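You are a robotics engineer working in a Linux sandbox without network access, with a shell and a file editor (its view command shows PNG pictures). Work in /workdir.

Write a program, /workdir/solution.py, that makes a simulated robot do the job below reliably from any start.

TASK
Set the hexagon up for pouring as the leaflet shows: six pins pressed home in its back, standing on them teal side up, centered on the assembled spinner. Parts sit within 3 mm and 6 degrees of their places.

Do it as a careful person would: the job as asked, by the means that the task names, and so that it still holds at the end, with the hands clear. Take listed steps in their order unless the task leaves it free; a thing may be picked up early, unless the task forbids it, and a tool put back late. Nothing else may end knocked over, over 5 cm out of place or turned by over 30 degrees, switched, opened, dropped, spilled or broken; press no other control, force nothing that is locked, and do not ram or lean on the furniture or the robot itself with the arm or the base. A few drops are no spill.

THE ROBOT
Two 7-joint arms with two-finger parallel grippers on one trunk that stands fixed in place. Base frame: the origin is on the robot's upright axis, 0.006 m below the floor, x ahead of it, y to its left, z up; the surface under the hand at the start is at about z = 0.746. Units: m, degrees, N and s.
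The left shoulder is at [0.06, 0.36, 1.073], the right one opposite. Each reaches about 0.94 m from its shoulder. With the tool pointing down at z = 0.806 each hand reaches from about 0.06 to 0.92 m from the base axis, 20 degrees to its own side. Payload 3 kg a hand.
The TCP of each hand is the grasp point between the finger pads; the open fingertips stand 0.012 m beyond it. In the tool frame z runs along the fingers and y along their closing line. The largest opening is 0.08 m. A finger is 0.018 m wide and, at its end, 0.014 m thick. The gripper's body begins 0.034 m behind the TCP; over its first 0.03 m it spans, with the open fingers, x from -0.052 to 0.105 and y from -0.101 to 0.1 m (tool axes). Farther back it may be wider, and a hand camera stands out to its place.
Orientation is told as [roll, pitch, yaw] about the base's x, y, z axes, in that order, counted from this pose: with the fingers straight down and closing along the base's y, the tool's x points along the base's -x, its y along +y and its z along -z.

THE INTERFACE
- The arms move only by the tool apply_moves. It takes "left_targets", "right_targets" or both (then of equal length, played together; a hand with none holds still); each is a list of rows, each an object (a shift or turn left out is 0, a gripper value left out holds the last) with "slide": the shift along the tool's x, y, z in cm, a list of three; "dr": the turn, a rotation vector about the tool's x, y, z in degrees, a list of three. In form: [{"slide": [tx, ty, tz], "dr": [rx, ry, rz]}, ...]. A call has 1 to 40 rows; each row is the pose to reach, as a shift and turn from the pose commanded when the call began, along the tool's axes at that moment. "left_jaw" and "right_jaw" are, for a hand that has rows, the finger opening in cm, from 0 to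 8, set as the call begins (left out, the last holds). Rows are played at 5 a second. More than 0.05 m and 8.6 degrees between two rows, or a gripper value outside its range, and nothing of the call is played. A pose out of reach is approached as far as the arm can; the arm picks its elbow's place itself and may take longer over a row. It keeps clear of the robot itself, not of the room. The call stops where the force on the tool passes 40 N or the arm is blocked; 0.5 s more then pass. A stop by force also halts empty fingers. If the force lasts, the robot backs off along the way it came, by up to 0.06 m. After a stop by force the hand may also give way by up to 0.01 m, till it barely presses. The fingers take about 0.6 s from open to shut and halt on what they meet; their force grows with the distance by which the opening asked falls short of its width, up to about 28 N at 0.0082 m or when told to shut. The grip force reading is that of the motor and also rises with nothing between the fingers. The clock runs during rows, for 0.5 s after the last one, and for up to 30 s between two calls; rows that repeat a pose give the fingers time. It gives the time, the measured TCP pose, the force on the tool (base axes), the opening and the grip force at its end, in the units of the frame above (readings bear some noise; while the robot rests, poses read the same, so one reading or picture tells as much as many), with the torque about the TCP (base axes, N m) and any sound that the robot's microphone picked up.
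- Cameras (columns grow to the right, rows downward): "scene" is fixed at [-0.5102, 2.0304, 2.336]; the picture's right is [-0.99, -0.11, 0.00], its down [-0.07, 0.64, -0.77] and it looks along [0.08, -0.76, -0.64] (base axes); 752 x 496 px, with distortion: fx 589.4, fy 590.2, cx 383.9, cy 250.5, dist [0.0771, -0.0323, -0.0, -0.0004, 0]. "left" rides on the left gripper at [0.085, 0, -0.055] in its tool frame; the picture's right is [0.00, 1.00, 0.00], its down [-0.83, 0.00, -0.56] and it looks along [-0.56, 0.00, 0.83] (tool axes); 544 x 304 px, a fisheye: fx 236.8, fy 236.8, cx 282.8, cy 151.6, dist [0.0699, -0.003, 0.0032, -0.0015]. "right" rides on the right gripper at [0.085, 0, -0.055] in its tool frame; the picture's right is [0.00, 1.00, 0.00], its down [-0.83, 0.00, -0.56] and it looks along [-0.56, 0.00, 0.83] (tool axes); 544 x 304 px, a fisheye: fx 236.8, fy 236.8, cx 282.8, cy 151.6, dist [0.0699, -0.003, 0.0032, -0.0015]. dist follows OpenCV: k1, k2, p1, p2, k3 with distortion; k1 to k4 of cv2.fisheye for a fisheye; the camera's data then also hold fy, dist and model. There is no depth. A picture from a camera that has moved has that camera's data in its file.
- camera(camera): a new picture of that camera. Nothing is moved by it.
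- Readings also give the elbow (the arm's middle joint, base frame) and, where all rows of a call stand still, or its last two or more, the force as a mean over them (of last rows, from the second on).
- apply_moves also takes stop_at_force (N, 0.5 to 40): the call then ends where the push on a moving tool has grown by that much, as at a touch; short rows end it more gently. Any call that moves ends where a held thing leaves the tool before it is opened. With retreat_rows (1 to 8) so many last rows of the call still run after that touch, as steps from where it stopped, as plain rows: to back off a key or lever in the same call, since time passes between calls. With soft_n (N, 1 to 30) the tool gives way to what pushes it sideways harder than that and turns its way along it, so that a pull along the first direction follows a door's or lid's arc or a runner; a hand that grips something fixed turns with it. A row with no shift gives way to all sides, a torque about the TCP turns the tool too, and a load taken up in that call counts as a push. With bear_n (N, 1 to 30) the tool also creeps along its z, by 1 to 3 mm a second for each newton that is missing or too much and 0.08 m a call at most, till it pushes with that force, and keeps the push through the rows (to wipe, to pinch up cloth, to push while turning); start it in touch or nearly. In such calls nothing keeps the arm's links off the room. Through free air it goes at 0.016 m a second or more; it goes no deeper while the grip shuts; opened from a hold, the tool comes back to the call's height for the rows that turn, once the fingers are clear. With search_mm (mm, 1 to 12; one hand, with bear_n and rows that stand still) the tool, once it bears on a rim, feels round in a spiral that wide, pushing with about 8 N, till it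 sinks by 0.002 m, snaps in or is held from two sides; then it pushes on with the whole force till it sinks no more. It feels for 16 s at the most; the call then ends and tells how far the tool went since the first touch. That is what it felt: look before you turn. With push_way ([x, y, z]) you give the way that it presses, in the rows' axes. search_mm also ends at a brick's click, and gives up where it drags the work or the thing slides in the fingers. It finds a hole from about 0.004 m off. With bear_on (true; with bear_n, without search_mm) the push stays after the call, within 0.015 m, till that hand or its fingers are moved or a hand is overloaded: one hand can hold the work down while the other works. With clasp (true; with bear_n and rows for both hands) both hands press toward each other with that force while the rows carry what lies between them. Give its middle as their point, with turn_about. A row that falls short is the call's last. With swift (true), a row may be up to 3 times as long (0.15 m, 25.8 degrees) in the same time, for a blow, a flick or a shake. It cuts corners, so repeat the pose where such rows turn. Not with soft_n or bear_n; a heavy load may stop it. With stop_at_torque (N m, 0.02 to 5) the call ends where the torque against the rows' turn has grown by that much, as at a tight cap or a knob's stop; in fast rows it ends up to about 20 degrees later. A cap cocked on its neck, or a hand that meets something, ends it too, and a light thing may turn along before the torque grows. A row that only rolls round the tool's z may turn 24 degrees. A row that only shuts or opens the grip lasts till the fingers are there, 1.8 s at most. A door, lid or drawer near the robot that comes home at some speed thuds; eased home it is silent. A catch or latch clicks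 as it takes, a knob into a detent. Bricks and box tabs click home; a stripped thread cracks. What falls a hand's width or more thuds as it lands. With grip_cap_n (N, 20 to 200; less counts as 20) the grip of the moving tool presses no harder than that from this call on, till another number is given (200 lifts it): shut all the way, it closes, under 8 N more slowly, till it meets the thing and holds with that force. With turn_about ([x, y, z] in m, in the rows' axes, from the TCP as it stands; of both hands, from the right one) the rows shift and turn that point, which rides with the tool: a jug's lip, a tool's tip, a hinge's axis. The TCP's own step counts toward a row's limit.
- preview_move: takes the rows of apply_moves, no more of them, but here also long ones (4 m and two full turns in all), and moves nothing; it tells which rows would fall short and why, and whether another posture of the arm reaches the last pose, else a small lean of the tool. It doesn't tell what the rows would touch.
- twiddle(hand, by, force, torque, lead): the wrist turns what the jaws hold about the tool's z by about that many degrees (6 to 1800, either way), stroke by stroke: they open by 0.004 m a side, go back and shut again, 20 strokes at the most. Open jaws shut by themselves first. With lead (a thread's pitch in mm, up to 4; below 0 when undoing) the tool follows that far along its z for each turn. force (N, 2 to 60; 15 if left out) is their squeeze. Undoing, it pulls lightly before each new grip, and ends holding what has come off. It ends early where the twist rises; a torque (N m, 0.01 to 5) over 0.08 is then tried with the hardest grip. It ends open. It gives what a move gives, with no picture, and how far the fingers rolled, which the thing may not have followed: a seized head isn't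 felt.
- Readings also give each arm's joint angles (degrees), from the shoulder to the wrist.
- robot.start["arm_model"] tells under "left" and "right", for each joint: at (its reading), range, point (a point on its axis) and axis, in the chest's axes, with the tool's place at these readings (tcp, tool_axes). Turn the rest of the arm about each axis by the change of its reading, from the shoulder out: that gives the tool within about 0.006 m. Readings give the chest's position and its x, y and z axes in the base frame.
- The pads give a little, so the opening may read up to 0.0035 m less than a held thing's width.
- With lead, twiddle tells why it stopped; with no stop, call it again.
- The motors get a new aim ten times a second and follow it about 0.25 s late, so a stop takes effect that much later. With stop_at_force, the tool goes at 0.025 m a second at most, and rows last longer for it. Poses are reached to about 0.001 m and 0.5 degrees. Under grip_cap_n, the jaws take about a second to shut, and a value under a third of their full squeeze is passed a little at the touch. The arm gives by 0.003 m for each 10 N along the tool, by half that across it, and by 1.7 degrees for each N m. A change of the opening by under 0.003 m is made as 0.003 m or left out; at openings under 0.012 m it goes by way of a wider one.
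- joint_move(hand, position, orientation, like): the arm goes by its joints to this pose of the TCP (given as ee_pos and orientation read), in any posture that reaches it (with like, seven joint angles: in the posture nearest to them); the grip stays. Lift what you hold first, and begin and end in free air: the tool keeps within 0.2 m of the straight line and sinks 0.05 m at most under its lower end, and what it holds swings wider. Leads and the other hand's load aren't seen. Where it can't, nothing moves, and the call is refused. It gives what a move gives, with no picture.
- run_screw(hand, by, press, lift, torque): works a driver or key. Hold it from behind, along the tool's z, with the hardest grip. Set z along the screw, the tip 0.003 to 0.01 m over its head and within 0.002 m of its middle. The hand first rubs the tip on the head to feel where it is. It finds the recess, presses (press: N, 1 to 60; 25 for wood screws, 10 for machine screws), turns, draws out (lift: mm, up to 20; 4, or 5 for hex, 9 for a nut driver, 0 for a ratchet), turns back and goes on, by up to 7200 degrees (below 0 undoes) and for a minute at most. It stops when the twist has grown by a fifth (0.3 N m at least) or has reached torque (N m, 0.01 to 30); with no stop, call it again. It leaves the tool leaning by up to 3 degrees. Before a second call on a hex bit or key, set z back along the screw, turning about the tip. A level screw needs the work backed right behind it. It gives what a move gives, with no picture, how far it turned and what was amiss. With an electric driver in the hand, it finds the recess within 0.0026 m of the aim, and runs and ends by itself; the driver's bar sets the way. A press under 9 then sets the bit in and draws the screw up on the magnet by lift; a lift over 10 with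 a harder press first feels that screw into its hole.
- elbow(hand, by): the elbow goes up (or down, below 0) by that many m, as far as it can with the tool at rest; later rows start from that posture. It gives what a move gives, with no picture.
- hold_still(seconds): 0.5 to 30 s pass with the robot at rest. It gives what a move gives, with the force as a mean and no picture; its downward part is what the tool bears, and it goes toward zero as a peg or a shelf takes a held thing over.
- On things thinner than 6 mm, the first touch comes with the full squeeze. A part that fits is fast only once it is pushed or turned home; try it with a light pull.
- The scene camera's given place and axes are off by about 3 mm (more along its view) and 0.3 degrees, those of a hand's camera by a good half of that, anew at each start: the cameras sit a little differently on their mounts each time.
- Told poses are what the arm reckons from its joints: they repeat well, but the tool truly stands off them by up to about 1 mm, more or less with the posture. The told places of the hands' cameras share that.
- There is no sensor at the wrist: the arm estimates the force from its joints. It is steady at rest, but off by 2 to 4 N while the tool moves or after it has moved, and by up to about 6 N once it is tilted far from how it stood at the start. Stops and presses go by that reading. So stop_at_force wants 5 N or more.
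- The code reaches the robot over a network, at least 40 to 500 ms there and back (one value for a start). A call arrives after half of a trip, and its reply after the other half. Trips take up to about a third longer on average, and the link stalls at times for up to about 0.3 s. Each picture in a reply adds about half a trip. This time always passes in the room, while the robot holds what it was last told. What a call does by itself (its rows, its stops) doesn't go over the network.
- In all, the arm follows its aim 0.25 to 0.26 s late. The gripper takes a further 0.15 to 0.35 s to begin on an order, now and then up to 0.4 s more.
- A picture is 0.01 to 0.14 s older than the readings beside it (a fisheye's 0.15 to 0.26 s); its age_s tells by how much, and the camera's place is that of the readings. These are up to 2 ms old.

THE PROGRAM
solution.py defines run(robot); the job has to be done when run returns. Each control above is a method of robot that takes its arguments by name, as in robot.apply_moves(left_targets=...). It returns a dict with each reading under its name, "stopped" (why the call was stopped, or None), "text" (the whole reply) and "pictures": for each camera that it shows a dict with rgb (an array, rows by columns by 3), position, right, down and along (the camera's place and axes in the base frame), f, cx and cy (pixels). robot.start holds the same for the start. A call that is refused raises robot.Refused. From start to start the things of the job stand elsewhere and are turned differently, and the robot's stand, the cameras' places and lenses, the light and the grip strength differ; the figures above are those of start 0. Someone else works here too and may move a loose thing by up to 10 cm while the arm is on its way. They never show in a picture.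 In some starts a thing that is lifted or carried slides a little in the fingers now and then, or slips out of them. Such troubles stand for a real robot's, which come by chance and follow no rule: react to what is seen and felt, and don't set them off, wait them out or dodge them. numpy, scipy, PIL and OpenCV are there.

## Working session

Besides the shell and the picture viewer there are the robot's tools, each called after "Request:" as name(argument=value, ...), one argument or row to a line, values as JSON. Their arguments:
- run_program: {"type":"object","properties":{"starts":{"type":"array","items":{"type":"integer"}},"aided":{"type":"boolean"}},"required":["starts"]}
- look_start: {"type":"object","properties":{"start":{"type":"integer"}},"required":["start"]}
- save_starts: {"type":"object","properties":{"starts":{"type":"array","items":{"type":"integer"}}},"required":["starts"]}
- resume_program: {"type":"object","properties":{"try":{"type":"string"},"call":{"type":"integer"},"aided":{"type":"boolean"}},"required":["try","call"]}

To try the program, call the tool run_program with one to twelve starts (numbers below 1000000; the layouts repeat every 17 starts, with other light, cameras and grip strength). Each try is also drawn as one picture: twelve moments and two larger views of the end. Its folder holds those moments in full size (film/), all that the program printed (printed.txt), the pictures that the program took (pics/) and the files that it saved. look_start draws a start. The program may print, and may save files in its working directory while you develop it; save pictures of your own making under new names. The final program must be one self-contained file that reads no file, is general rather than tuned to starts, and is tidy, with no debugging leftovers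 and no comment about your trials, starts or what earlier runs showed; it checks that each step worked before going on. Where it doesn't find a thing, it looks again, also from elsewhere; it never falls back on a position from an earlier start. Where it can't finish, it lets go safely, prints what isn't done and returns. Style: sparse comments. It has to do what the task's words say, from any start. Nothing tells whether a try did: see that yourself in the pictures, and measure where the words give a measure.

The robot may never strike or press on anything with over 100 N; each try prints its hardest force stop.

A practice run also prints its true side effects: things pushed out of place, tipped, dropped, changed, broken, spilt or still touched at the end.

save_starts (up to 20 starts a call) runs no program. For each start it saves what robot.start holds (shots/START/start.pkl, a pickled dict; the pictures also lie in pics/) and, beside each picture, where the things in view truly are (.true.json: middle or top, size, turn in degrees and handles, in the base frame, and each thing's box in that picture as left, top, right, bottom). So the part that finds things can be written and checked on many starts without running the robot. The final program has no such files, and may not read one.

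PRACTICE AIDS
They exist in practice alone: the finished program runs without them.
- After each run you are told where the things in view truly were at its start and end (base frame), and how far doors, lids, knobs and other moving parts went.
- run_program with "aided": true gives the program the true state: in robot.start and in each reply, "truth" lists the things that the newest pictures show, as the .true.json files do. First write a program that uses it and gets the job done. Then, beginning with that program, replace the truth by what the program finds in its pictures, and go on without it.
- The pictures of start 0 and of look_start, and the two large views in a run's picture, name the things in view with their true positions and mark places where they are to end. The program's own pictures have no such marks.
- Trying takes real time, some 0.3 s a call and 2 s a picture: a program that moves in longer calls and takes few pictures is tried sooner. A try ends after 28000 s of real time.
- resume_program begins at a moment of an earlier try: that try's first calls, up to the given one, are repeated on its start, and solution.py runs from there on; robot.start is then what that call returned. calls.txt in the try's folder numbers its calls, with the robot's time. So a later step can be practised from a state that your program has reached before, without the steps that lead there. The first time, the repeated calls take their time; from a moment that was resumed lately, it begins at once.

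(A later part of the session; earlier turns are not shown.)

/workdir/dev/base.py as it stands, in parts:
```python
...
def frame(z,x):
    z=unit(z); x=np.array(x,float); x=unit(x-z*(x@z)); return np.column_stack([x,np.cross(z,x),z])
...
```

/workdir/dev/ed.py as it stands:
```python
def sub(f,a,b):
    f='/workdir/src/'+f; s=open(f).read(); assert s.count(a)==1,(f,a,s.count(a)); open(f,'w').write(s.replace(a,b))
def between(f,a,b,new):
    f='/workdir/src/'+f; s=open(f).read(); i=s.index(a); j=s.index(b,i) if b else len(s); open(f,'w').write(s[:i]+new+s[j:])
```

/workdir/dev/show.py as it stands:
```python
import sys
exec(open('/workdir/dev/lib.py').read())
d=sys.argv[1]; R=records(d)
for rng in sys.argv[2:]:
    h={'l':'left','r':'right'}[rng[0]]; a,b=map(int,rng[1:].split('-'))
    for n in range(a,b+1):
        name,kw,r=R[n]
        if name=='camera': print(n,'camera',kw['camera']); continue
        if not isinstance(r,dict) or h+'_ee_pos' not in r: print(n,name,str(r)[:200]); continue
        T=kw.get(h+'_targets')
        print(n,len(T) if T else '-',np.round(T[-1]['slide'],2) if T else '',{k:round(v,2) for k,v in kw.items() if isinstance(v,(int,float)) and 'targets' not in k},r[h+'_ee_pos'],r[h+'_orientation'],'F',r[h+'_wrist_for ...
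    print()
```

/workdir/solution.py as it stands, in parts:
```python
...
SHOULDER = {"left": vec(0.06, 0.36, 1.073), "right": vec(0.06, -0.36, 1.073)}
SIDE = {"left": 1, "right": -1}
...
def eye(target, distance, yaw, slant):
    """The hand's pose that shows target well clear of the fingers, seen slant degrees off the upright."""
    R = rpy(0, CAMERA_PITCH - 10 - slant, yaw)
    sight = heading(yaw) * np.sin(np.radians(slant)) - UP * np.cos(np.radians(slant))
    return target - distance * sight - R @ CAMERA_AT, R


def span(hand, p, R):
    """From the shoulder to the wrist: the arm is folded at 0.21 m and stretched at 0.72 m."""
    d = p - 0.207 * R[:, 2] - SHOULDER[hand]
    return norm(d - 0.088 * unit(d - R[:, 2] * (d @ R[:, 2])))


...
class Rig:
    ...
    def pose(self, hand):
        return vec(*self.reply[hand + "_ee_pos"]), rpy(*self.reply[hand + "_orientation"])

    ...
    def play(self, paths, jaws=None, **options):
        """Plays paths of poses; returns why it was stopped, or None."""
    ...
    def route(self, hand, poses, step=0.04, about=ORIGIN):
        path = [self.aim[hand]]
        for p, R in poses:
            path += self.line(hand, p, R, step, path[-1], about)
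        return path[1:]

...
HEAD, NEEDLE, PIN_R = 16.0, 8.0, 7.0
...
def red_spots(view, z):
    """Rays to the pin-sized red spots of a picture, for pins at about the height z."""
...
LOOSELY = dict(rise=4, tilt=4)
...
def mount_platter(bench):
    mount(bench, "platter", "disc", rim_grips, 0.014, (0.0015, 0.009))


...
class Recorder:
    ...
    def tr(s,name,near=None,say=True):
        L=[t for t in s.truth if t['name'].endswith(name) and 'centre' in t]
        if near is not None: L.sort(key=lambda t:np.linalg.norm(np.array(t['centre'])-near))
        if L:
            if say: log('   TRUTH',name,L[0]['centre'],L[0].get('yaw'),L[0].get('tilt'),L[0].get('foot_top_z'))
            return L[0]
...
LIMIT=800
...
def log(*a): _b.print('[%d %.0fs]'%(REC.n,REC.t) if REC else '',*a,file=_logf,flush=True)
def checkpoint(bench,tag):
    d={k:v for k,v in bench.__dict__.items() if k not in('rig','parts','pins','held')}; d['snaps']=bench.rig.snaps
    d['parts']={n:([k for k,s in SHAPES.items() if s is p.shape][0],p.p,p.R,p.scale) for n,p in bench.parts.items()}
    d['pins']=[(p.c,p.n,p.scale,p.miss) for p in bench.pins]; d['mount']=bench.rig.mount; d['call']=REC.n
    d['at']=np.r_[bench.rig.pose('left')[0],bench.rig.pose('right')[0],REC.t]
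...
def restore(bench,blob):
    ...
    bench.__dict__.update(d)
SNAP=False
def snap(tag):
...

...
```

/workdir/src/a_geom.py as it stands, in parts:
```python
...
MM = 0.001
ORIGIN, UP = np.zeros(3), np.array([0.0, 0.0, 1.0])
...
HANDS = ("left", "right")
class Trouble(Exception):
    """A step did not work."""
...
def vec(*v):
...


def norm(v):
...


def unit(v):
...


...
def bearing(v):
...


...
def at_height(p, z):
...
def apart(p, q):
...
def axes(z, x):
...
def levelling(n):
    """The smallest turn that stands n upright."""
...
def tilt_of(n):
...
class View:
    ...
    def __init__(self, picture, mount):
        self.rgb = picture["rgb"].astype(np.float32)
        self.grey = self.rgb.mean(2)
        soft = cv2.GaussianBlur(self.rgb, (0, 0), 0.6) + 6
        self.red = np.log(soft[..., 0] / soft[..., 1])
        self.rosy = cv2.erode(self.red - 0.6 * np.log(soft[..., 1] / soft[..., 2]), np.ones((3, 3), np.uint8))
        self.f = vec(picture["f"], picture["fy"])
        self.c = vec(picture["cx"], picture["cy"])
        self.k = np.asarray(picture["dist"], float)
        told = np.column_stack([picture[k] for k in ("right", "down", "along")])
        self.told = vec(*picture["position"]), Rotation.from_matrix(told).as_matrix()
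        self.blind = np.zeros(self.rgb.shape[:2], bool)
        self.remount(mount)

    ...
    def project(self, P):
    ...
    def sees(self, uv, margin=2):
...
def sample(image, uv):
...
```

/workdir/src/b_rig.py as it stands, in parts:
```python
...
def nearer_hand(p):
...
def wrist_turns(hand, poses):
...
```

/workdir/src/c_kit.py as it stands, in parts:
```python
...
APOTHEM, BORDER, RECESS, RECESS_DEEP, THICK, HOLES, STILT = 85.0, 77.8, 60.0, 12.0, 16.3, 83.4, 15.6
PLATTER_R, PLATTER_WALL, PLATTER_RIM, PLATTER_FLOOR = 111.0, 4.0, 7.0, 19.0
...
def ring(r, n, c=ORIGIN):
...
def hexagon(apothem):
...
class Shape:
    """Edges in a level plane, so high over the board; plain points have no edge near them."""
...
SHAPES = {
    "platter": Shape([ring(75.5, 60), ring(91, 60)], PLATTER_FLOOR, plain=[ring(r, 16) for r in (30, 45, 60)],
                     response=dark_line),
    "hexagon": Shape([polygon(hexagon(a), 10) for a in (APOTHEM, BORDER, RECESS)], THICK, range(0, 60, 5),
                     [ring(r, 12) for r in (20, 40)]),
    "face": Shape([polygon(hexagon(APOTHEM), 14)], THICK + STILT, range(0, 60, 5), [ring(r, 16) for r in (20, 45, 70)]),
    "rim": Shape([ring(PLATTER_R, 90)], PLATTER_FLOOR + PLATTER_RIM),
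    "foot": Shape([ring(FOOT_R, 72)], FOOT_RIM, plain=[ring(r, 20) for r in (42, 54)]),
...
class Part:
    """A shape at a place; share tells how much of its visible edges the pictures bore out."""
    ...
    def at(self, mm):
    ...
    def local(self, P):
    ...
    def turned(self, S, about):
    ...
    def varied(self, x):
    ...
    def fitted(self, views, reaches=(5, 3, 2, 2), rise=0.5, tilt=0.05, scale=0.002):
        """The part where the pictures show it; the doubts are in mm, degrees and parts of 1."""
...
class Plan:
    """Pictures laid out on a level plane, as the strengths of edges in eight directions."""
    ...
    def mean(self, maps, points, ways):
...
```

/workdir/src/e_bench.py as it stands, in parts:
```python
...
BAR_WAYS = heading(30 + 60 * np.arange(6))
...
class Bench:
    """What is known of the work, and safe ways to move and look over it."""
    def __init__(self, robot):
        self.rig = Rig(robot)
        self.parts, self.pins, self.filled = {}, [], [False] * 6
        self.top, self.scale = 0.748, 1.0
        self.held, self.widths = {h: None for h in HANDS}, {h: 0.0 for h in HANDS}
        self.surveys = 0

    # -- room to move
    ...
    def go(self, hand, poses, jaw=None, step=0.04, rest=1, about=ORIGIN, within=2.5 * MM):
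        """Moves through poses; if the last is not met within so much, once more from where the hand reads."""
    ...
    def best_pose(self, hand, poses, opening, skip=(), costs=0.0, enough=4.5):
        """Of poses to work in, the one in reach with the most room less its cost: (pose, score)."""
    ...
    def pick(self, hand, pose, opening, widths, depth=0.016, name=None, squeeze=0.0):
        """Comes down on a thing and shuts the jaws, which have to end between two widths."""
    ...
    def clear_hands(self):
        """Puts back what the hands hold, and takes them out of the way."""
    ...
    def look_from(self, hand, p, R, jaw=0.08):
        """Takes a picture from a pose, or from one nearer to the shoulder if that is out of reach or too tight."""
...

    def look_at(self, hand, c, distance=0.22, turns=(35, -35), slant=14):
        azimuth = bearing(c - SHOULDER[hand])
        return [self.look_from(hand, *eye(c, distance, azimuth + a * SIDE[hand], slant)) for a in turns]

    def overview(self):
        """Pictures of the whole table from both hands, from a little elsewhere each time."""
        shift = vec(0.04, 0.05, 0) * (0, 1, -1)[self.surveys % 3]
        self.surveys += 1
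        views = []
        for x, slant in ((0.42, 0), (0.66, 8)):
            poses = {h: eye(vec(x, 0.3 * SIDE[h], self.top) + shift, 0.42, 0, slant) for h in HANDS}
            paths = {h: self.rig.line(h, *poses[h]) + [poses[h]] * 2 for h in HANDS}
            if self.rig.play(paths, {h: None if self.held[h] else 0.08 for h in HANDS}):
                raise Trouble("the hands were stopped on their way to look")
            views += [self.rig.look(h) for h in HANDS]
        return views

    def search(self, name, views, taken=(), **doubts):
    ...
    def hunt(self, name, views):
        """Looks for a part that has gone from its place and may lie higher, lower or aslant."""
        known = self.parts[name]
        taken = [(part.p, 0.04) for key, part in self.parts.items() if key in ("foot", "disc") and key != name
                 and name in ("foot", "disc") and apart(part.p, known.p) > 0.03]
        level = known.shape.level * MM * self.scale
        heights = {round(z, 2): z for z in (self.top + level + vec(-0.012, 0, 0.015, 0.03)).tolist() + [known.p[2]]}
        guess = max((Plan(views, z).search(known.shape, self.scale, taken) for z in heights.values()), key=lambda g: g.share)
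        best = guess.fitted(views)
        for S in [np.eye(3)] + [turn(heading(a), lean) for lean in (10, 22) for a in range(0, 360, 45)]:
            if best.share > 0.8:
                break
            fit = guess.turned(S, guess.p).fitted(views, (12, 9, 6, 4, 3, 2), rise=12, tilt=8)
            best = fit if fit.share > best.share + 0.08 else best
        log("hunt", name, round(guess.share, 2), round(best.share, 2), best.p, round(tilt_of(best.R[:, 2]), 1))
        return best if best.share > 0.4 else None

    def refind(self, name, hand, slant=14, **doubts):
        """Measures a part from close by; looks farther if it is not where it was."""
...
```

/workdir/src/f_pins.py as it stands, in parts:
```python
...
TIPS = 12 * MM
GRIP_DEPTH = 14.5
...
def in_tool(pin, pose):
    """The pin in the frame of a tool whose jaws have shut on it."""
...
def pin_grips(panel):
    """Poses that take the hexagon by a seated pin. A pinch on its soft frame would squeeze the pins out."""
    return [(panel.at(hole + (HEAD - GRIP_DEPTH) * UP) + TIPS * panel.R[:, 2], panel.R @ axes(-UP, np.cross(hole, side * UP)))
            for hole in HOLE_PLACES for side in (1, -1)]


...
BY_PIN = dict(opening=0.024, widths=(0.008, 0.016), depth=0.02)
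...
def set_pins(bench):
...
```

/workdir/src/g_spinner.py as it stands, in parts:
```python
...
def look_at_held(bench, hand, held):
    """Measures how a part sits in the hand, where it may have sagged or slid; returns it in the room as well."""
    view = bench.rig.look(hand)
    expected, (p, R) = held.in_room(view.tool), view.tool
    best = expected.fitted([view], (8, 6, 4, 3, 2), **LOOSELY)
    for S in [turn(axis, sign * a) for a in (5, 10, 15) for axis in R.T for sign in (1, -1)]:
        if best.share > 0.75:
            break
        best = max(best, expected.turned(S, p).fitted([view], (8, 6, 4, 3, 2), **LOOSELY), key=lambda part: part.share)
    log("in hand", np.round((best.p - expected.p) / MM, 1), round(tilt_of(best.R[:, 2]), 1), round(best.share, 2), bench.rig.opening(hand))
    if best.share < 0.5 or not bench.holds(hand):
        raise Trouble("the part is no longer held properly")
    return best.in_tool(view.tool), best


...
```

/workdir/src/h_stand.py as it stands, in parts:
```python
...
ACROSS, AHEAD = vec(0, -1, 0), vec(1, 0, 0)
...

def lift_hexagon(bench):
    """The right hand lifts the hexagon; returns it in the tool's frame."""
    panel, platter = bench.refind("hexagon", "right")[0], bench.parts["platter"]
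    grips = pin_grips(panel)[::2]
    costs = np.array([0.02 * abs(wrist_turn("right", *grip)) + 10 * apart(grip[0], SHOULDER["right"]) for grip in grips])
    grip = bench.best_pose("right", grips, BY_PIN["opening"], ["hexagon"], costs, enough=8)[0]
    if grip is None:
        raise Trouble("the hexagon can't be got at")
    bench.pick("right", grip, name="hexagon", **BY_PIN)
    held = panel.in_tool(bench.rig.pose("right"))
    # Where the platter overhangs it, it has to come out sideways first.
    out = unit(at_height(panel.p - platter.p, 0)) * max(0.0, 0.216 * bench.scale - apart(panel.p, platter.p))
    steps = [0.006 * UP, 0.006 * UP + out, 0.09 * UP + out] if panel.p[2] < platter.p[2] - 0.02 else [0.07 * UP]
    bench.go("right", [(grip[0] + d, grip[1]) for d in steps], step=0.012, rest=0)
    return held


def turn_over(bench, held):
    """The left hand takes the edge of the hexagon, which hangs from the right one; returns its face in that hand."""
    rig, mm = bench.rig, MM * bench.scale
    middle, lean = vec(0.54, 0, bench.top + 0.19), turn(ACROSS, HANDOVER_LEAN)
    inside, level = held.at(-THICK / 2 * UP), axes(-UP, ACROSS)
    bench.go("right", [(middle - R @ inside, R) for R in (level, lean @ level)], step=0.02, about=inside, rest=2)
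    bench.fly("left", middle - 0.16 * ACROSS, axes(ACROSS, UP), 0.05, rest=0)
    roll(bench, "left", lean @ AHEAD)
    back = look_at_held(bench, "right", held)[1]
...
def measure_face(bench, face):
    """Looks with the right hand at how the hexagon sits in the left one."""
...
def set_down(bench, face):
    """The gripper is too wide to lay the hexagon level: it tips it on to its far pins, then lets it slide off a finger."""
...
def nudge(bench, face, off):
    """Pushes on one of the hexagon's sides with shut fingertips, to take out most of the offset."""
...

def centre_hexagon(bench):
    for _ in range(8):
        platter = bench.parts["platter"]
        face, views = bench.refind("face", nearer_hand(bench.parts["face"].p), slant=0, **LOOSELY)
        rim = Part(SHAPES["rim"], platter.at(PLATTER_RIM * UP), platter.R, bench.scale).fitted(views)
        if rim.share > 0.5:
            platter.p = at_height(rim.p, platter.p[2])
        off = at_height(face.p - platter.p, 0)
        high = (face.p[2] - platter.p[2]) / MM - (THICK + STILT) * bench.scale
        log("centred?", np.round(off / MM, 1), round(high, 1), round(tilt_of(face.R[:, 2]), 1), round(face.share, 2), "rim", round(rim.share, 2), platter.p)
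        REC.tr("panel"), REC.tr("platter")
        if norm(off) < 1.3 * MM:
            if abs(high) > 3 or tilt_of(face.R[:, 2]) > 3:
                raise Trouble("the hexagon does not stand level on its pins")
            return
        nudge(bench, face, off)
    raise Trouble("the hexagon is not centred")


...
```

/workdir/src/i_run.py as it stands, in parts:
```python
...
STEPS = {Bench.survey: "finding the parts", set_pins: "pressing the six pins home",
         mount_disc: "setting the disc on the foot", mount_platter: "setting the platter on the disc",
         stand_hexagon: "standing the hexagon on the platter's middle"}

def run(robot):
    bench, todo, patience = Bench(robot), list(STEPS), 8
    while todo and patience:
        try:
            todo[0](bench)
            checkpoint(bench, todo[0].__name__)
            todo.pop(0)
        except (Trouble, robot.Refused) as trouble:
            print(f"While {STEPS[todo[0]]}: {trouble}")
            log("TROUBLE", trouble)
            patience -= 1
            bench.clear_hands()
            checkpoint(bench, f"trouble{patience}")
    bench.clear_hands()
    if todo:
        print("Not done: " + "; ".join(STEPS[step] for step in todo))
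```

```bash
cd /workdir && python3 - <<'E'
exec(open('dev/ed.py').read())
sub('a_geom.py','''        self.f = vec(picture["f"]''','''        self.teal = soft[..., 0] < 0.6 * soft[..., 2]
        self.f = vec(picture["f"]''')
sub('c_kit.py','Shape([ring(PLATTER_R, 90)], PLATTER_FLOOR + PLATTER_RIM)','Shape([ring(PLATTER_R, 90)[::-1]], PLATTER_FLOOR + PLATTER_RIM, response=brighter_outside)')
between('e_bench.py','    def look_at(','    def overview','''    def look_at(self, hand, c, distance=0.22, turns=(35, -35), slant=14):
        """Pictures of a place with the hand turned in these ways, or more so where the arm is too short."""
        views = []
        for a in turns:
            yaws = bearing(c - SHOULDER[hand]) + SIDE[hand] * np.copysign(np.maximum(abs(a), (0, 60, 85)), a)
            poses = [eye(c, distance, yaw, slant) for yaw in yaws]
            views.append(self.look_from(hand, *min(poses, key=lambda pose: max(span(hand, *pose), 0.69))))
        return views

''')
sub('e_bench.py','vec(-0.012, 0, 0.015, 0.03)','vec(-0.012, 0, 0.015, 0.03, 0.05)')
sub('f_pins.py','(HEAD - GRIP_DEPTH) * UP) + TIPS * panel.R[:, 2], panel.R @','2 * UP) + TIPS * panel.R[:, 2], panel.R @')
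between('h_stand.py','def centre_hexagon(',None,'''def clasping(face, way, gap):
    """Poses with both hands' fingers so far from two opposite sides of the hexagon; way is in its own frame."""
    return {hand: (face.at(SIDE[hand] * APOTHEM * way) + face.R @ (SIDE[hand] * way * (9.6 * MM + gap) - 3 * MM * UP),
                   face.R @ axes(-UP, SIDE[hand] * way)) for hand in HANDS}


def clasp_on_to_platter(bench, face):
    """Carries a hexagon that has fallen teal side up between both hands."""
    def poses(places, gap):
        return {hand: [clasping(place, way, gap)[hand] for place in places] for hand in HANDS}

    def raised(part, by):
        return part.varied(np.r_[by * UP, 0, 0, 0, 0])

    def both(places, gap, step):
        if rig.play({h: rig.route(h, path, step) + path[-1:] for h, path in poses(places, gap).items()}, dict.fromkeys(HANDS, 0.03)):
            raise Trouble("the hands can't get round the hexagon")

    rig, platter, options = bench.rig, bench.parts["platter"], []
    level = face.turned(levelling(face.R[:, 2]), face.p)
    goal = Part(face.shape, platter.p + (THICK + STILT) * MM * bench.scale * UP, level.R, bench.scale)
    for way in BAR_WAYS:
        room = min(bench.best_pose(hand, [pose], 0.03, ["face"], enough=8)[1]
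                   for hand, path in poses([face, goal], 0.005).items() for pose in path)
        options.append((room - 20 * (face.R @ way) @ ACROSS - 20 * abs(face.R[2] @ way), way))
    score, way = max(options, key=lambda option: option[0])
    if score < 0:
        raise Trouble("the fallen hexagon can't be got at")
    bench.clear_hands()
    both([raised(face, 0.1), raised(face, 0.03)], 0.005, 0.03)
    both([face], 0.005, 0.006)
    both([face], 0, 0.002)
    out = out_from_under(bench, face)
    stops = [face, raised(face, 0.005)] + [raised(face, 0.005).varied(np.r_[out, 0, 0, 0, 0])]
    stops += [raised(stops[-1], goal.p[2] + 0.03 - face.p[2] + 0.1 * np.sin(np.radians(tilt_of(face.R[:, 2]))))]
    stops += [stops[-1].turned(levelling(face.R[:, 2]), stops[-1].p), raised(goal, 0.03), goal]
    places = [face] * 5
    for a, b in zip(stops, stops[1:]):
        change = np.r_[b.p - a.p, Rotation.from_matrix(b.R @ a.R.T).as_rotvec(degrees=True), 0]
        count = int(max(norm(change[:3]) / 0.015, norm(change[3:]) / 4)) + 1
        places += [a.varied(change * (i + 1) / count) for i in range(count)]
    log("clasp", len(places))
    stopped = rig.play(poses(places + [goal] * 2, 0), clasp=True, bear_n=8)
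    log(rig.reply["text"])
    snap("clasped")
    bench.parts["face"] = goal
    both([goal], 0.006, 0.003)
    both([raised(goal, 0.05)], 0.006, 0.02)


def centre_hexagon(bench):
    for _ in range(8):
        platter = bench.parts["platter"]
        face, views = bench.refind("face", nearer_hand(bench.parts["face"].p), slant=0, **LOOSELY)
        for view in views:
            view.blind |= cv2.dilate(view.teal.astype(np.uint8), np.ones((5, 5), np.uint8)) > 0
        rim = Part(SHAPES["rim"], platter.at(PLATTER_RIM * UP), platter.R, bench.scale).fitted(views, scale=0.004)
        if rim.share < 0.8:
            rim = Plan(views, rim.p[2]).search(rim.shape, bench.scale).fitted(views, scale=0.004)
        if rim.share > 0.7:
            platter.p = at_height(rim.p, platter.p[2])
        off = at_height(face.p - platter.p, 0)
        high = (face.p[2] - platter.p[2]) / MM - (THICK + STILT) * bench.scale
        log("centred?", np.round(off / MM, 1), round(high, 1), round(tilt_of(face.R[:, 2]), 1), round(face.share, 2), "rim", round(rim.share, 2), platter.p)
        REC.tr("panel"), REC.tr("platter")
        level = abs(high) < 3 and tilt_of(face.R[:, 2]) < 2.5
        if norm(off) < 1.3 * MM:
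            if not level:
                raise Trouble("the hexagon does not stand level on its pins")
            return
        if norm(off) < 0.012 or (level and norm(off) < 0.018):
            nudge(bench, face, off)
        else:
            clasp_on_to_platter(bench, face)
    raise Trouble("the hexagon is not centred")


def find_fallen(bench):
    """Finds a hexagon that has left the hands: by its teal face, or else by the pins in its back."""
    views, z, board = bench.overview(), bench.top + 0.04, bench.parts["board"]
    patches = []
    for view in views:
        grid = board.at(np.mgrid[-560:561:8, -290:260:8, 40:41].reshape(3, -1).T)
        uv = view.project(grid)
        solid = cv2.erode(view.teal.astype(np.uint8), np.ones((19, 19), np.uint8))
        patches.append(grid[view.sees(uv) & (sample(solid, uv[None])[0] > 0)])
    name, points = "face", max(patches, key=len)
    log("teal", [len(p) for p in patches])
    if len(points) < 80:
        name, points = "hexagon", np.array([c for view in views for c in red_spots(view, z) if board.local(c)[1] < 215])
    if not len(points):
        raise Trouble("the hexagon is not to be seen")
    near = np.linalg.norm(points[:, None] - points, axis=2) < 0.2
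    c = points[near[near.sum(1).argmax()]].mean(0)
    log("fallen", name, c), REC.tr("panel"), REC.tr("platter")
    bench.parts = {key: part for key, part in bench.parts.items() if key not in ("hexagon", "face")}
    bench.parts[name] = Part(SHAPES[name], c, np.eye(3), bench.scale)
    bench.refind(name, nearer_hand(c), slant=0, **LOOSELY)


def stand_hexagon(bench):
    if bench.setbacks:
        find_fallen(bench)
    if "hexagon" in bench.parts:
        if bench.rig.snaps < 6:
            set_pins(bench)
        if bench.setbacks:
            mount_platter(bench)
        face = turn_over(bench, lift_hexagon(bench))
        set_down(bench, measure_face(bench, face))
    centre_hexagon(bench)
''')
between('h_stand.py','def lift_hexagon(','def turn_over','''def out_from_under(bench, panel):
    """How far the hexagon has to go sideways before it can rise past the platter."""
    platter = bench.parts["platter"]
    corners = panel.at(hexagon(APOTHEM))
    under = min(corners, key=lambda corner: apart(corner, platter.p))[2] < platter.p[2] - 0.005
    return under * unit(at_height(panel.p - platter.p, 0)) * max(0.0, 0.216 * bench.scale - apart(panel.p, platter.p))


def lift_hexagon(bench):
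    """The right hand lifts the hexagon; returns it in the tool's frame."""
    panel = bench.refind("hexagon", "right")[0]
    grips = pin_grips(panel)[::2]
    costs = 0.02 * wrist_turns("right", grips) + [10 * apart(p, SHOULDER["right"]) - 100 * p[2] for p, _ in grips]
    grip = bench.best_pose("right", grips, BY_PIN["opening"], ["hexagon"], costs, enough=8)[0]
    if grip is None:
        raise Trouble("the hexagon can't be got at")
    bench.pick("right", grip, name="hexagon", **BY_PIN)
    held, out = panel.in_tool(bench.rig.pose("right")), out_from_under(bench, panel)
    bench.go("right", [(grip[0] + d, grip[1]) for d in (0.006 * UP, 0.006 * UP + out, 0.09 * UP + out)], step=0.012, rest=0)
    return held


''')
sub('e_bench.py','        self.surveys = 0\n','        self.surveys = self.setbacks = 0\n')
between('i_run.py','def run(',None,'''def work(bench, todo):
    while todo and bench.setbacks < 10:
        try:
            todo[0](bench)
            bench.setbacks = 0
            checkpoint(bench, todo[0].__name__)
            todo.pop(0)
        except (Trouble, bench.rig.robot.Refused) as trouble:
            print(f"While {STEPS[todo[0]]}: {trouble}")
            log("TROUBLE", trouble)
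            bench.setbacks += 1
            bench.clear_hands()
            checkpoint(bench, f"trouble{REC.n}")


def run(robot):
    bench, todo = Bench(robot), list(STEPS)
    work(bench, todo)
    bench.clear_hands()
    if todo:
        print("Not done: " + "; ".join(STEPS[step] for step in todo))
''')
E
cat > dev/ex19.py <<'E'

def SLIP(hand):
    return PLAN[hand].pop(0) if PLAN.get(hand) else None
def run(robot):
    global REC,SNAP,LIMIT
    REC=Recorder(robot); bench=Bench(REC); restore(bench,BLOB); LIMIT=MAXCALLS
    try:
        work(bench,list(STEPS)[FIRST:]); bench.clear_hands()
    except Exception: log(_tb.format_exc())
E
cat > dev/go.sh <<'E'
# usage: sh dev/go.sh STATEFILE FIRSTSTEP MAXCALLS "PLAN"
sh /workdir/dev/mk.sh ex19 $1; echo "FIRST=$2; MAXCALLS=$3; PLAN=${4:-dict()}" >> /workdir/solution.py
E
sh dev/go.sh runs/028_start34/state_mount_platter.pkl 4 130 "dict(left=[12])"
```

```text
(no output)
```

Request:
resume_program(
  try="028_start34",
  call=409,
  aided=true,
)

```text
start 34: the program ran to its end; ended at 1057 s after 79 calls; force stops 0; side effects: none; picture: runs/029_start34/film.png
truly, at the start (base frame, m): spinner foot middle [0.563, 0.016, 0.774], turned -97.0 degrees; small turntable disc middle [0.417, 0.054, 0.775], turned 82.0 degrees; round drip platter middle [0.599, 0.313, 0.775], turned -97.0 degrees; small hexagon panel middle [0.549, -0.219, 0.762], turned -150.0 degrees; jumbo pin middle [0.337, -0.096, 0.753], turned 180.0 degrees; jumbo pin middle [0.328, -0.141, 0.753], turned -95.0 degrees; jumbo pin middle [0.376, -0.2, 0.769], turned 83.0 degrees; jumbo pin middle [0.341, -0.234, 0.761], turned 128.0 degrees; jumbo pin middle [0.383, -0.323, 0.761], turned -145.0 degrees; jumbo pin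 middle [0.414, -0.373, 0.761], turned -145.0 degrees; spinner kit board middle [0.524, 0.021, 0.761], turned -97.0 degrees
truly, at the end (base frame, m): spinner foot middle [0.563, 0.016, 0.774], turned -97.0 degrees; round drip platter middle [0.564, 0.016, 0.808], turned -99.0 degrees; small hexagon panel middle [0.565, 0.017, 0.831], turned -115.0 degrees; jumbo pin middle [0.612, -0.051, 0.819], turned -5.0 degrees; jumbo pin middle [0.517, 0.085, 0.819], turned 101.0 degrees; jumbo pin middle [0.6, 0.092, 0.819], turned 80.0 degrees; jumbo pin middle [0.529, -0.058, 0.819], turned 15.0 degrees; jumbo pin middle [0.647, 0.024, 0.818], turned -2.0 degrees; jumbo pin middle [0.482, 0.009, 0.819], turned 64.0 degrees
While standing the hexagon on the platter's middle: the left hand was stopped: the held thing left the tool
```

```bash
cd /workdir; cat runs/029_start34/log.txt | cut -c1-220; python3 dev/show.py runs/029_start34 l52-64 r52-64 | cut -c1-170
```

```text
[5 882s] refind hexagon [-0.1  0.3 -0.4] 0.0 0.96
[7 886s] last look hexagon [-0.2  0.7  0.8] 0.96
[11 893s] gripped right 0.0121
[16 912s] in hand [ 0.2 -1.  -2.7] 54.6 0.61 0.0121
[16 912s] hanging [ 1.3 -0.7 -2.3] [ 0.013 -1.    -0.002] [ 0.007 -0.002  1.   ]
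[16 912s]    TRUTH panel [0.543, 0.0, 0.943] -73.0 57 [0.836, 1.05]
[16 912s] [ 0.5413 -0.0007  0.9409]
[20 920s] gripped left 0.0115
[27 937s] INJECTED SLIP left [0.5409, 0.0827, 0.9403] [-90.5, 53.7, 0.3]
[27 946s]    stopped: the held thing left the tool
[27 946s] TROUBLE the left hand was stopped: the held thing left the tool
[30 954s] CHECKPOINT trouble30
[36 961s] teal [227, 254, 248, 282]
[36 961s] fallen face [0.5569 0.0359 0.7931]
[36 961s]    TRUTH panel [0.567, 0.006, 0.831] -115.0 180 [0.823, 0.84]
[36 961s]    TRUTH platter [0.564, 0.016, 0.808] -99.0 0 [0.802, 0.814]
[41 973s] refind face [-0.8  1.2  4.6] 3.4 0.4
[41 973s] hunt face 0.76 0.94 [0.5669 0.0062 0.8368] 0.0
[45 984s] refind face [0.2 0.2 0. ] 0.2 0.84
[45 984s] hunt face 0.78 0.82 [0.567  0.0065 0.8373] 0.0
[49 994s] refind face [-0.2 -0.  -0. ] 0.1 0.84
[49 994s] hunt face 0.78 0.83 [0.5668 0.0064 0.8373] 0.0
[49 994s] centred? [  3.7 -10.1   0. ] -0.4 0.1 0.84 rim 1.0 [0.5632 0.0165 0.8053]
[49 994s]    TRUTH panel [0.567, 0.006, 0.831] -115.0 180 [0.823, 0.84]
[49 994s]    TRUTH platter [0.564, 0.016, 0.808] -99.0 0 [0.802, 0.814]
[62 1028s] refind face [ 0.7 -1.1 -0. ] 0.3 0.93
[62 1028s] centred? [ 3.3 -0.8  0. ] -0.5 0.3 0.93 rim 1.0 [0.5634 0.0165 0.8053]
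[62 1028s]    TRUTH panel [0.567, 0.016, 0.831] -115.0 180 [0.823, 0.84]
[62 1028s]    TRUTH platter [0.564, 0.016, 0.808] -99.0 0 [0.802, 0.814]
[72 1048s] refind face [ 0.3 -0.5 -0.1] 0.7 0.91
[72 1048s] centred? [0.7 0.  0. ] -0.6 0.7 0.91 rim 1.0 [0.5633 0.0165 0.8053]
[72 1048s]    TRUTH panel [0.565, 0.017, 0.831] -115.0 180 [0.823, 0.84]
[72 1048s]    TRUTH platter [0.564, 0.016, 0.808] -99.0 0 [0.802, 0.814]
[72 1048s] CHECKPOINT stand_hexagon
52 -  {'right_jaw': 0.0} [0.3995, 0.5598, 1.0494] [-0.2, -0.3, 0.2] F [2.0, -1.8, -0.2] op 0.08 0.1  
53 -  {} [0.3995, 0.5598, 1.0494] [-0.2, -0.3, 0.2] F [1.9, -1.5, -0.3] op 0.08 0.1  
54 -  {} [0.3995, 0.5598, 1.0494] [-0.2, -0.3, 0.2] F [2.1, -1.6, -0.2] op 0.08 0.1  
55 -  {'stop_at_force': 8} [0.3995, 0.5598, 1.0494] [-0.2, -0.3, 0.2] F [2.2, -1.6, -0.4] op 0.08 0.0  
56 -  {} [0.3995, 0.5598, 1.0494] [-0.2, -0.3, 0.2] F [2.1, -1.4, -0.1] op 0.08 0.1  
57 -  {} [0.3996, 0.5598, 1.0493] [-0.2, -0.3, 0.2] F [2.7, -1.3, -0.1] op 0.08 0.1  
58 -  {} [0.3996, 0.5597, 1.0493] [-0.2, -0.3, 0.2] F [2.4, -1.0, 0.5] op 0.08 0.0  
59 18 [-22.09 -54.24   7.82] {'left_jaw': 8.0} [0.6212, 0.0172, 0.9719] [-0.1, 24.0, 0.8] F [-0.3, 1.7, 0.9] op 0.08 0.1  
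60 camera left
61 17 [ 3.29 -5.16  1.48] {'left_jaw': 8.0} [0.5857, -0.0349, 0.9716] [0.1, 24.1, -69.2] F [0.3, -0.8, 0.8] op 0.08 0.1  
62 camera left
63 12 [-6.14  6.95  9.3 ] {'left_jaw': 0.0} [0.6577, -0.0266, 0.8624] [-0.1, 0.0, -24.9] F [-2.2, -1.4, 0.7] op 0.0 26.1  
64 6 [0.  0.  2.5] {} [0.6573, -0.0267, 0.8367] [-0.1, 0.0, -25.0] F [-0.4, -1.1, 1.8] op 0.0 26.6  

52 2 [ 0.24 -0.24 -0.04] {'right_jaw': 0.0} [0.5762, -0.0934, 0.8618] [-0.4, -0.1, 95.0] F [0.9, -0.5, 0.5] op 0.0 17.6  
53 6 [0.  0.  2.5] {} [0.576, -0.093, 0.8375] [-0.3, -0.1, 95.0] F [0.1, -0.8, 1.8] op 0.0 17.8  
54 2 [-0.04  0.02  0.07] {} [0.5763, -0.0933, 0.8364] [0.3, 0.3, 95.0] F [-0.6, 0.1, 1.2] op 0.0 18.0  
55 6 [-1.54  0.    0.  ] {'stop_at_force': 8} [0.5745, -0.0781, 0.8357] [0.3, 0.3, 95.0] F [0.7, -2.5, -0.8] op 0.0 17.5  
56 3 [ 0.6 -0.   0. ] {} [0.5751, -0.0846, 0.8365] [0.3, 0.3, 95.0] F [-0.3, 0.4, -0.9] op 0.0 17.1  
57 4 [ 0.  0. -4.] {} [0.5749, -0.0843, 0.8759] [0.3, 0.3, 95.0] F [0.9, -0.8, -1.8] op 0.0 17.9  
58 18 [ 45.93  21.66 -17.32] {} [0.3999, -0.5603, 1.0515] [0.1, -0.1, 0.1] F [0.8, 1.3, 0.1] op 0.0 17.9  
59 -  {'left_jaw': 8.0} [0.4001, -0.5602, 1.0514] [-0.1, 0.0, 0.2] F [0.3, 0.3, 1.0] op 0.0 18.0  
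60 camera left
61 -  {'left_jaw': 8.0} [0.4002, -0.5599, 1.0514] [-0.1, 0.0, 0.2] F [0.6, 0.9, 0.7] op 0.0 17.2  
62 camera left
63 -  {'left_jaw': 0.0} [0.4003, -0.5598, 1.0515] [-0.1, 0.0, 0.2] F [0.5, 0.0, 0.5] op 0.0 17.9  
64 -  {} [0.4002, -0.5599, 1.0515] [-0.1, 0.0, 0.2] F [0.4, -0.4, 0.9] op 0.0 17.4  
```

View /workdir/runs/029_start34/film.png

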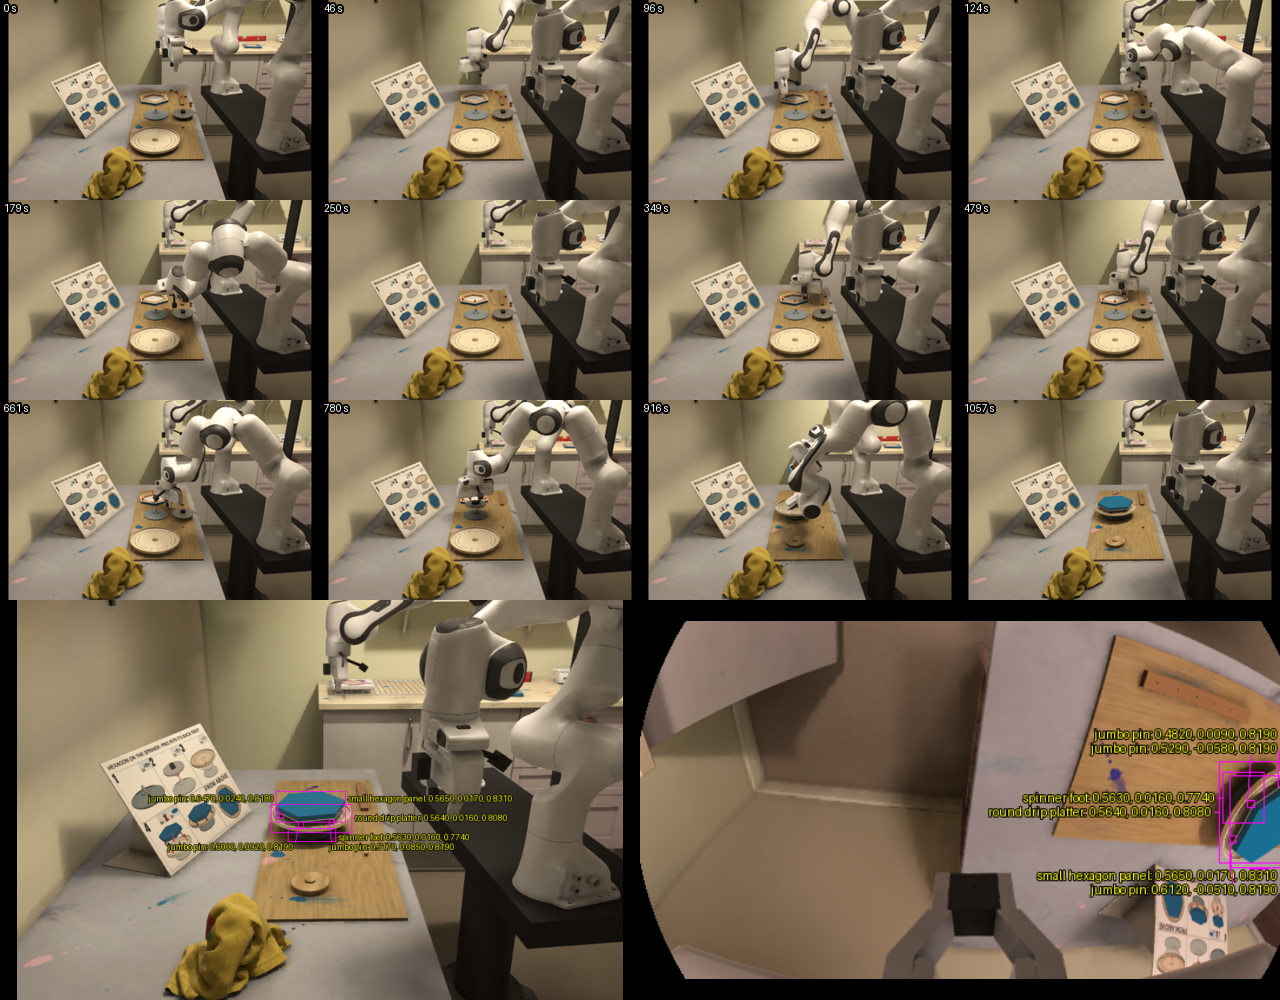

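```bash
cd /workdir && python3 - <<'E'
exec(open('dev/ed.py').read())
sub('f_pins.py','hole + 2 * UP) + TIPS * panel.R[:, 2], panel.R @','hole + (HEAD - GRIP_DEPTH) * UP) + TIPS * panel.R[:, 2], panel.R @')
sub('g_spinner.py','for a in (5, 10, 15) for axis','for a in (2.5, 6, 10, 15) for axis')
E
sh dev/go.sh runs/028_start34/state_mount_platter.pkl 4 150 "dict(left=[7])"
```

```text
(no output)
```

Request:
resume_program(
  try="028_start34",
  call=409,
  aided=true,
)

```text
start 34: the program ran to its end; ended at 1243 s after 153 calls; force stops 0; side effects: none; picture: runs/030_start34/film.png
truly, at the start (base frame, m): spinner foot middle [0.563, 0.016, 0.774], turned -97.0 degrees; small turntable disc middle [0.417, 0.054, 0.775], turned 82.0 degrees; round drip platter middle [0.599, 0.313, 0.775], turned -97.0 degrees; small hexagon panel middle [0.549, -0.219, 0.762], turned -150.0 degrees; jumbo pin middle [0.337, -0.096, 0.753], turned 180.0 degrees; jumbo pin middle [0.328, -0.141, 0.753], turned -95.0 degrees; jumbo pin middle [0.376, -0.2, 0.769], turned 83.0 degrees; jumbo pin middle [0.341, -0.234, 0.761], turned 128.0 degrees; jumbo pin middle [0.383, -0.323, 0.761], turned -145.0 degrees; jumbo pin middle [0.414, -0.373, 0.761], turned -145.0 degrees; spinner kit board middle [0.524, 0.021, 0.761], turned -97.0 degrees
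truly, at the end (base frame, m): spinner foot middle [0.563, 0.016, 0.774], turned -97.0 degrees; small turntable disc middle [0.563, 0.016, 0.798], turned 82.0 degrees; round drip platter middle [0.563, 0.016, 0.808], turned -98.0 degrees; small hexagon panel middle [0.432, -0.084, 0.806], turned -113.0 degrees; jumbo pin middle [0.484, -0.149, 0.793], turned -1.0 degrees; jumbo pin middle [0.388, -0.013, 0.795], turned 109.0 degrees; jumbo pin middle [0.466, -0.009, 0.821], turned 83.0 degrees; jumbo pin middle [0.514, -0.076, 0.82], turned 3.0 degrees; spinner kit board middle [0.525, 0.021, 0.761], turned -97.0 degrees
While standing the hexagon on the platter's middle: the left hand was stopped: the held thing left the tool
While standing the hexagon on the platter's middle: the hands can't get round the hexagon
While standing the hexagon on the platter's middle: the hands can't get round the hexagon
While standing the hexagon on the platter's middle: the hands can't get round the hexagon
While standing the hexagon on the platter's middle: the hands can't get round the hexagon
While standing the hexagon on the platter's middle: the hands can't get round the hexagon
```

```bash
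cd /workdir; grep -v "^left_\|^right_\|^chest" runs/030_start34/log.txt | cut -c1-220
```

```text
[5 882s] refind hexagon [ 0.   0.4 -0.4] 0.0 0.97
[7 886s] last look hexagon [-0.2  0.4  0.7] 0.96
[11 893s] gripped right 0.0121
[16 912s] in hand [ 1.9 -0.5 -1.1] 56.4 0.84 0.0121
[16 912s] hanging [ 0.4 -1.1 -0.9] [ 0.001 -1.    -0.002] [-0.025 -0.002  1.   ]
[16 912s]    TRUTH panel [0.54, -0.001, 0.944] -73.0 57 [0.837, 1.051]
[16 912s] [ 0.5404 -0.0011  0.9423]
[20 920s] gripped left 0.0115
[27 937s] INJECTED SLIP left [0.5403, 0.0821, 0.9424] [-89.1, 82.2, 1.0]
[27 945s]    stopped: the held thing left the tool
[27 945s] TROUBLE the left hand was stopped: the held thing left the tool
[30 954s] CHECKPOINT trouble30
[36 961s] teal [78, 242, 0, 0]
[36 961s] fallen face [ 0.4316 -0.0764  0.7931]
[36 961s]    TRUTH panel [0.432, -0.084, 0.806] -113.0 158 [0.751, 0.86]
[36 961s]    TRUTH platter [0.563, 0.016, 0.808] -98.0 0 [0.802, 0.814]
[41 974s] refind face [ 1.8 -2.6  0.7] 10.7 0.46
[41 974s] hunt face 0.56 0.98 [ 0.4295 -0.0854  0.8114] 21.5
[46 990s] refind face [-0.2 -0.6 -0.9] 21.5 0.99
[46 990s] centred? [-133.2 -102.6    0. ] -26.7 21.5 0.99 rim 0.92 [0.5625 0.0167 0.8053]
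[46 990s]    TRUTH panel [0.432, -0.084, 0.806] -113.0 158 [0.751, 0.86]
[46 990s]    TRUTH platter [0.563, 0.016, 0.808] -98.0 0 [0.802, 0.814]
[50 1002s]    text: left hand out of reach, approached as far as the arm can: row 20 (row 20: the arm would meet the other arm; short by 0.013 m and 2.0 degrees)
[50 1002s] TROUBLE the hands can't get round the hexagon
[55 1016s] CHECKPOINT trouble55
[61 1022s] teal [139, 85, 83, 144]
[61 1022s] fallen face [ 0.4443 -0.0661  0.7931]
[61 1022s]    TRUTH panel [0.432, -0.084, 0.806] -113.0 158 [0.751, 0.86]
[61 1022s]    TRUTH platter [0.563, 0.016, 0.808] -98.0 0 [0.802, 0.814]
[66 1034s] refind face [ 0.6  1.2 -0.3] 3.0 0.31
[66 1034s] hunt face 0.6 0.99 [ 0.4295 -0.0854  0.8114] 21.5
[71 1050s] refind face [-0.3 -0.5 -0.9] 21.5 0.99
[71 1050s] centred? [-133.3 -102.8    0. ] -26.7 21.5 0.99 rim 1.0 [0.5625 0.0169 0.8053]
[71 1050s]    TRUTH panel [0.432, -0.084, 0.806] -113.0 158 [0.751, 0.86]
[71 1050s]    TRUTH platter [0.563, 0.016, 0.808] -98.0 0 [0.802, 0.814]
[75 1062s]    text: left hand out of reach, approached as far as the arm can: row 20 (row 20: the arm would meet the other arm; short by 0.014 m and 2.0 degrees)
[75 1062s] TROUBLE the hands can't get round the hexagon
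[80 1076s] CHECKPOINT trouble80
[86 1082s] teal [110, 174, 36, 29]
[86 1082s] fallen face [ 0.4163 -0.0813  0.7931]
[86 1082s]    TRUTH panel [0.432, -0.084, 0.806] -113.0 158 [0.751, 0.86]
[86 1082s]    TRUTH platter [0.563, 0.016, 0.808] -98.0 0 [0.802, 0.814]
[91 1094s] refind face [-5.5  1.   3.8] 7.8 0.51
[91 1094s] hunt face 0.58 0.98 [ 0.4296 -0.086   0.8106] 21.4
[95 1105s] refind face [-0.   0.  -0.1] 21.4 0.99
[95 1105s] centred? [-133.1 -102.6    0. ] -26.7 21.4 0.99 rim 0.89 [0.5627 0.0166 0.8053]
[95 1105s]    TRUTH panel [0.432, -0.084, 0.806] -113.0 158 [0.751, 0.86]
[95 1105s]    TRUTH platter [0.563, 0.016, 0.808] -98.0 0 [0.802, 0.814]
[99 1118s]    text: left hand out of reach, approached as far as the arm can: row 20 (row 20: the arm would meet the other arm; short by 0.013 m and 2.0 degrees)
[99 1118s] TROUBLE the hands can't get round the hexagon
[104 1132s] CHECKPOINT trouble104
[110 1139s] teal [80, 241, 0, 0]
[110 1139s] fallen face [ 0.4311 -0.0756  0.7931]
[110 1139s]    TRUTH panel [0.432, -0.084, 0.806] -113.0 158 [0.751, 0.86]
[110 1139s]    TRUTH platter [0.563, 0.016, 0.808] -98.0 0 [0.802, 0.814]
[115 1153s] refind face [ 2.5 -1.5  1.7] 8.4 0.4
[115 1153s] hunt face 0.56 0.99 [ 0.4296 -0.0854  0.8114] 21.5
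[120 1169s] refind face [-0.2 -0.7 -1. ] 21.5 0.99
[120 1169s] centred? [-133.2 -102.5    0. ] -26.7 21.5 0.99 rim 0.9 [0.5624 0.0164 0.8053]
[120 1169s]    TRUTH panel [0.432, -0.084, 0.806] -113.0 158 [0.751, 0.86]
[120 1169s]    TRUTH platter [0.563, 0.016, 0.808] -98.0 0 [0.802, 0.814]
[124 1182s]    text: left hand out of reach, approached as far as the arm can: row 20 (row 20: the arm would meet the other arm; short by 0.014 m and 2.0 degrees)
[124 1182s] TROUBLE the hands can't get round the hexagon
[129 1195s] CHECKPOINT trouble129
[135 1202s] teal [138, 82, 86, 151]
[135 1202s] fallen face [ 0.4447 -0.0653  0.7931]
[135 1202s]    TRUTH panel [0.432, -0.084, 0.806] -113.0 158 [0.751, 0.86]
[135 1202s]    TRUTH platter [0.563, 0.016, 0.808] -98.0 0 [0.802, 0.814]
[141 1215s] refind face [ 0.7  0.6 -2.7] 4.5 0.43
[141 1215s] hunt face 0.6 0.98 [ 0.4296 -0.0854  0.8114] 21.5
[146 1231s] refind face [-0.2 -0.6 -1. ] 21.5 1.0
[146 1231s] centred? [-133.2 -102.6    0. ] -26.8 21.5 1.0 rim 0.9 [0.5625 0.0166 0.8053]
[146 1231s]    TRUTH panel [0.432, -0.084, 0.806] -113.0 158 [0.751, 0.86]
[146 1231s]    TRUTH platter [0.563, 0.016, 0.808] -98.0 0 [0.802, 0.814]
[150 1243s]    text: left hand out of reach, approached as far as the arm can: row 20 (row 20: the arm would meet the other arm; short by 0.015 m and 2.0 degrees)
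[150 1243s] TROUBLE the hands can't get round the hexagon
[151 1243s] Traceback (most recent call last):
  File "solution.py", line 1937, in work
    todo[0](bench)
    ~~~~~~~^^^^^^^
  File "solution.py", line 1924, in stand_hexagon
    centre_hexagon(bench)
    ~~~~~~~~~~~~~~^^^^^^^
  File "solution.py", line 1887, in centre_hexagon
    clasp_on_to_platter(bench, face)
    ~~~~~~~~~~~~~~~~~~~^^^^^^^^^^^^^
  File "solution.py", line 1843, in clasp_on_to_platter
    both([raised(face, 0.1), raised(face, 0.03)], 0.005, 0.03)
    ~~~~^^^^^^^^^^^^^^^^^^^^^^^^^^^^^^^^^^^^^^^^^^^^^^^^^^^^^^
  File "solution.py", line 1830, in both
    raise Trouble("the hands can't get round the hexagon")
<run_path>.Trouble: the hands can't get round the hexagon

During handling of the above exception, another exception occurred:

Traceback (most recent call last):
  File "solution.py", line 2033, in run
    work(bench,list(STEPS)[FIRST:]); bench.clear_hands()
    ~~~~^^^^^^^^^^^^^^^^^^^^^^^^^^^
  File "solution.py", line 1945, in work
    bench.clear_hands()
    ~~~~~~~~~~~~~~~~~^^
  File "solution.py", line 953, in clear_hands
    self.let_go(hand, right_here=attempt > 1)
    ~~~~~~~~~~~^^^^^^^^^^^^^^^^^^^^^^^^^^^^^^
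  File "solution.py", line 937, in let_go
    self.ease(hand)
    ~~~~~~~~~^^^^^^
  File "solution.py", line 887, in ease
    self.rig.move(hand, *self.rig.pose(hand), step=0.005)
    ~~~~~~~~~~~~~^^^^^^^^^^^^^^^^^^^^^^^^^^^^^^^^^^^^^^^^
  File "solution.py", line 380, in move
    return self.play({hand: path + path[-1:] * rest}, {hand: jaw}, **options)
           ~~~~~~~~~^^^^^^^^^^^^^^^^^^^^^^^^^^^^^^^^^^^^^^^^^^^^^^^^^^^^^^^^^
  File "solution.py", line 347, in play
    self.reply = self.robot.apply_moves(**call, **options)
                 ~~~~~~~~~~~~~~~~~~~~~~^^^^^^^^^^^^^^^^^^^
  File "solution.py", line 1969, in call
    if s.n>LIMIT: raise RuntimeError('call limit')
                  ^^^^^^^^^^^^^^^^^^^^^^^^^^^^^^^^
RuntimeError: call limit
```

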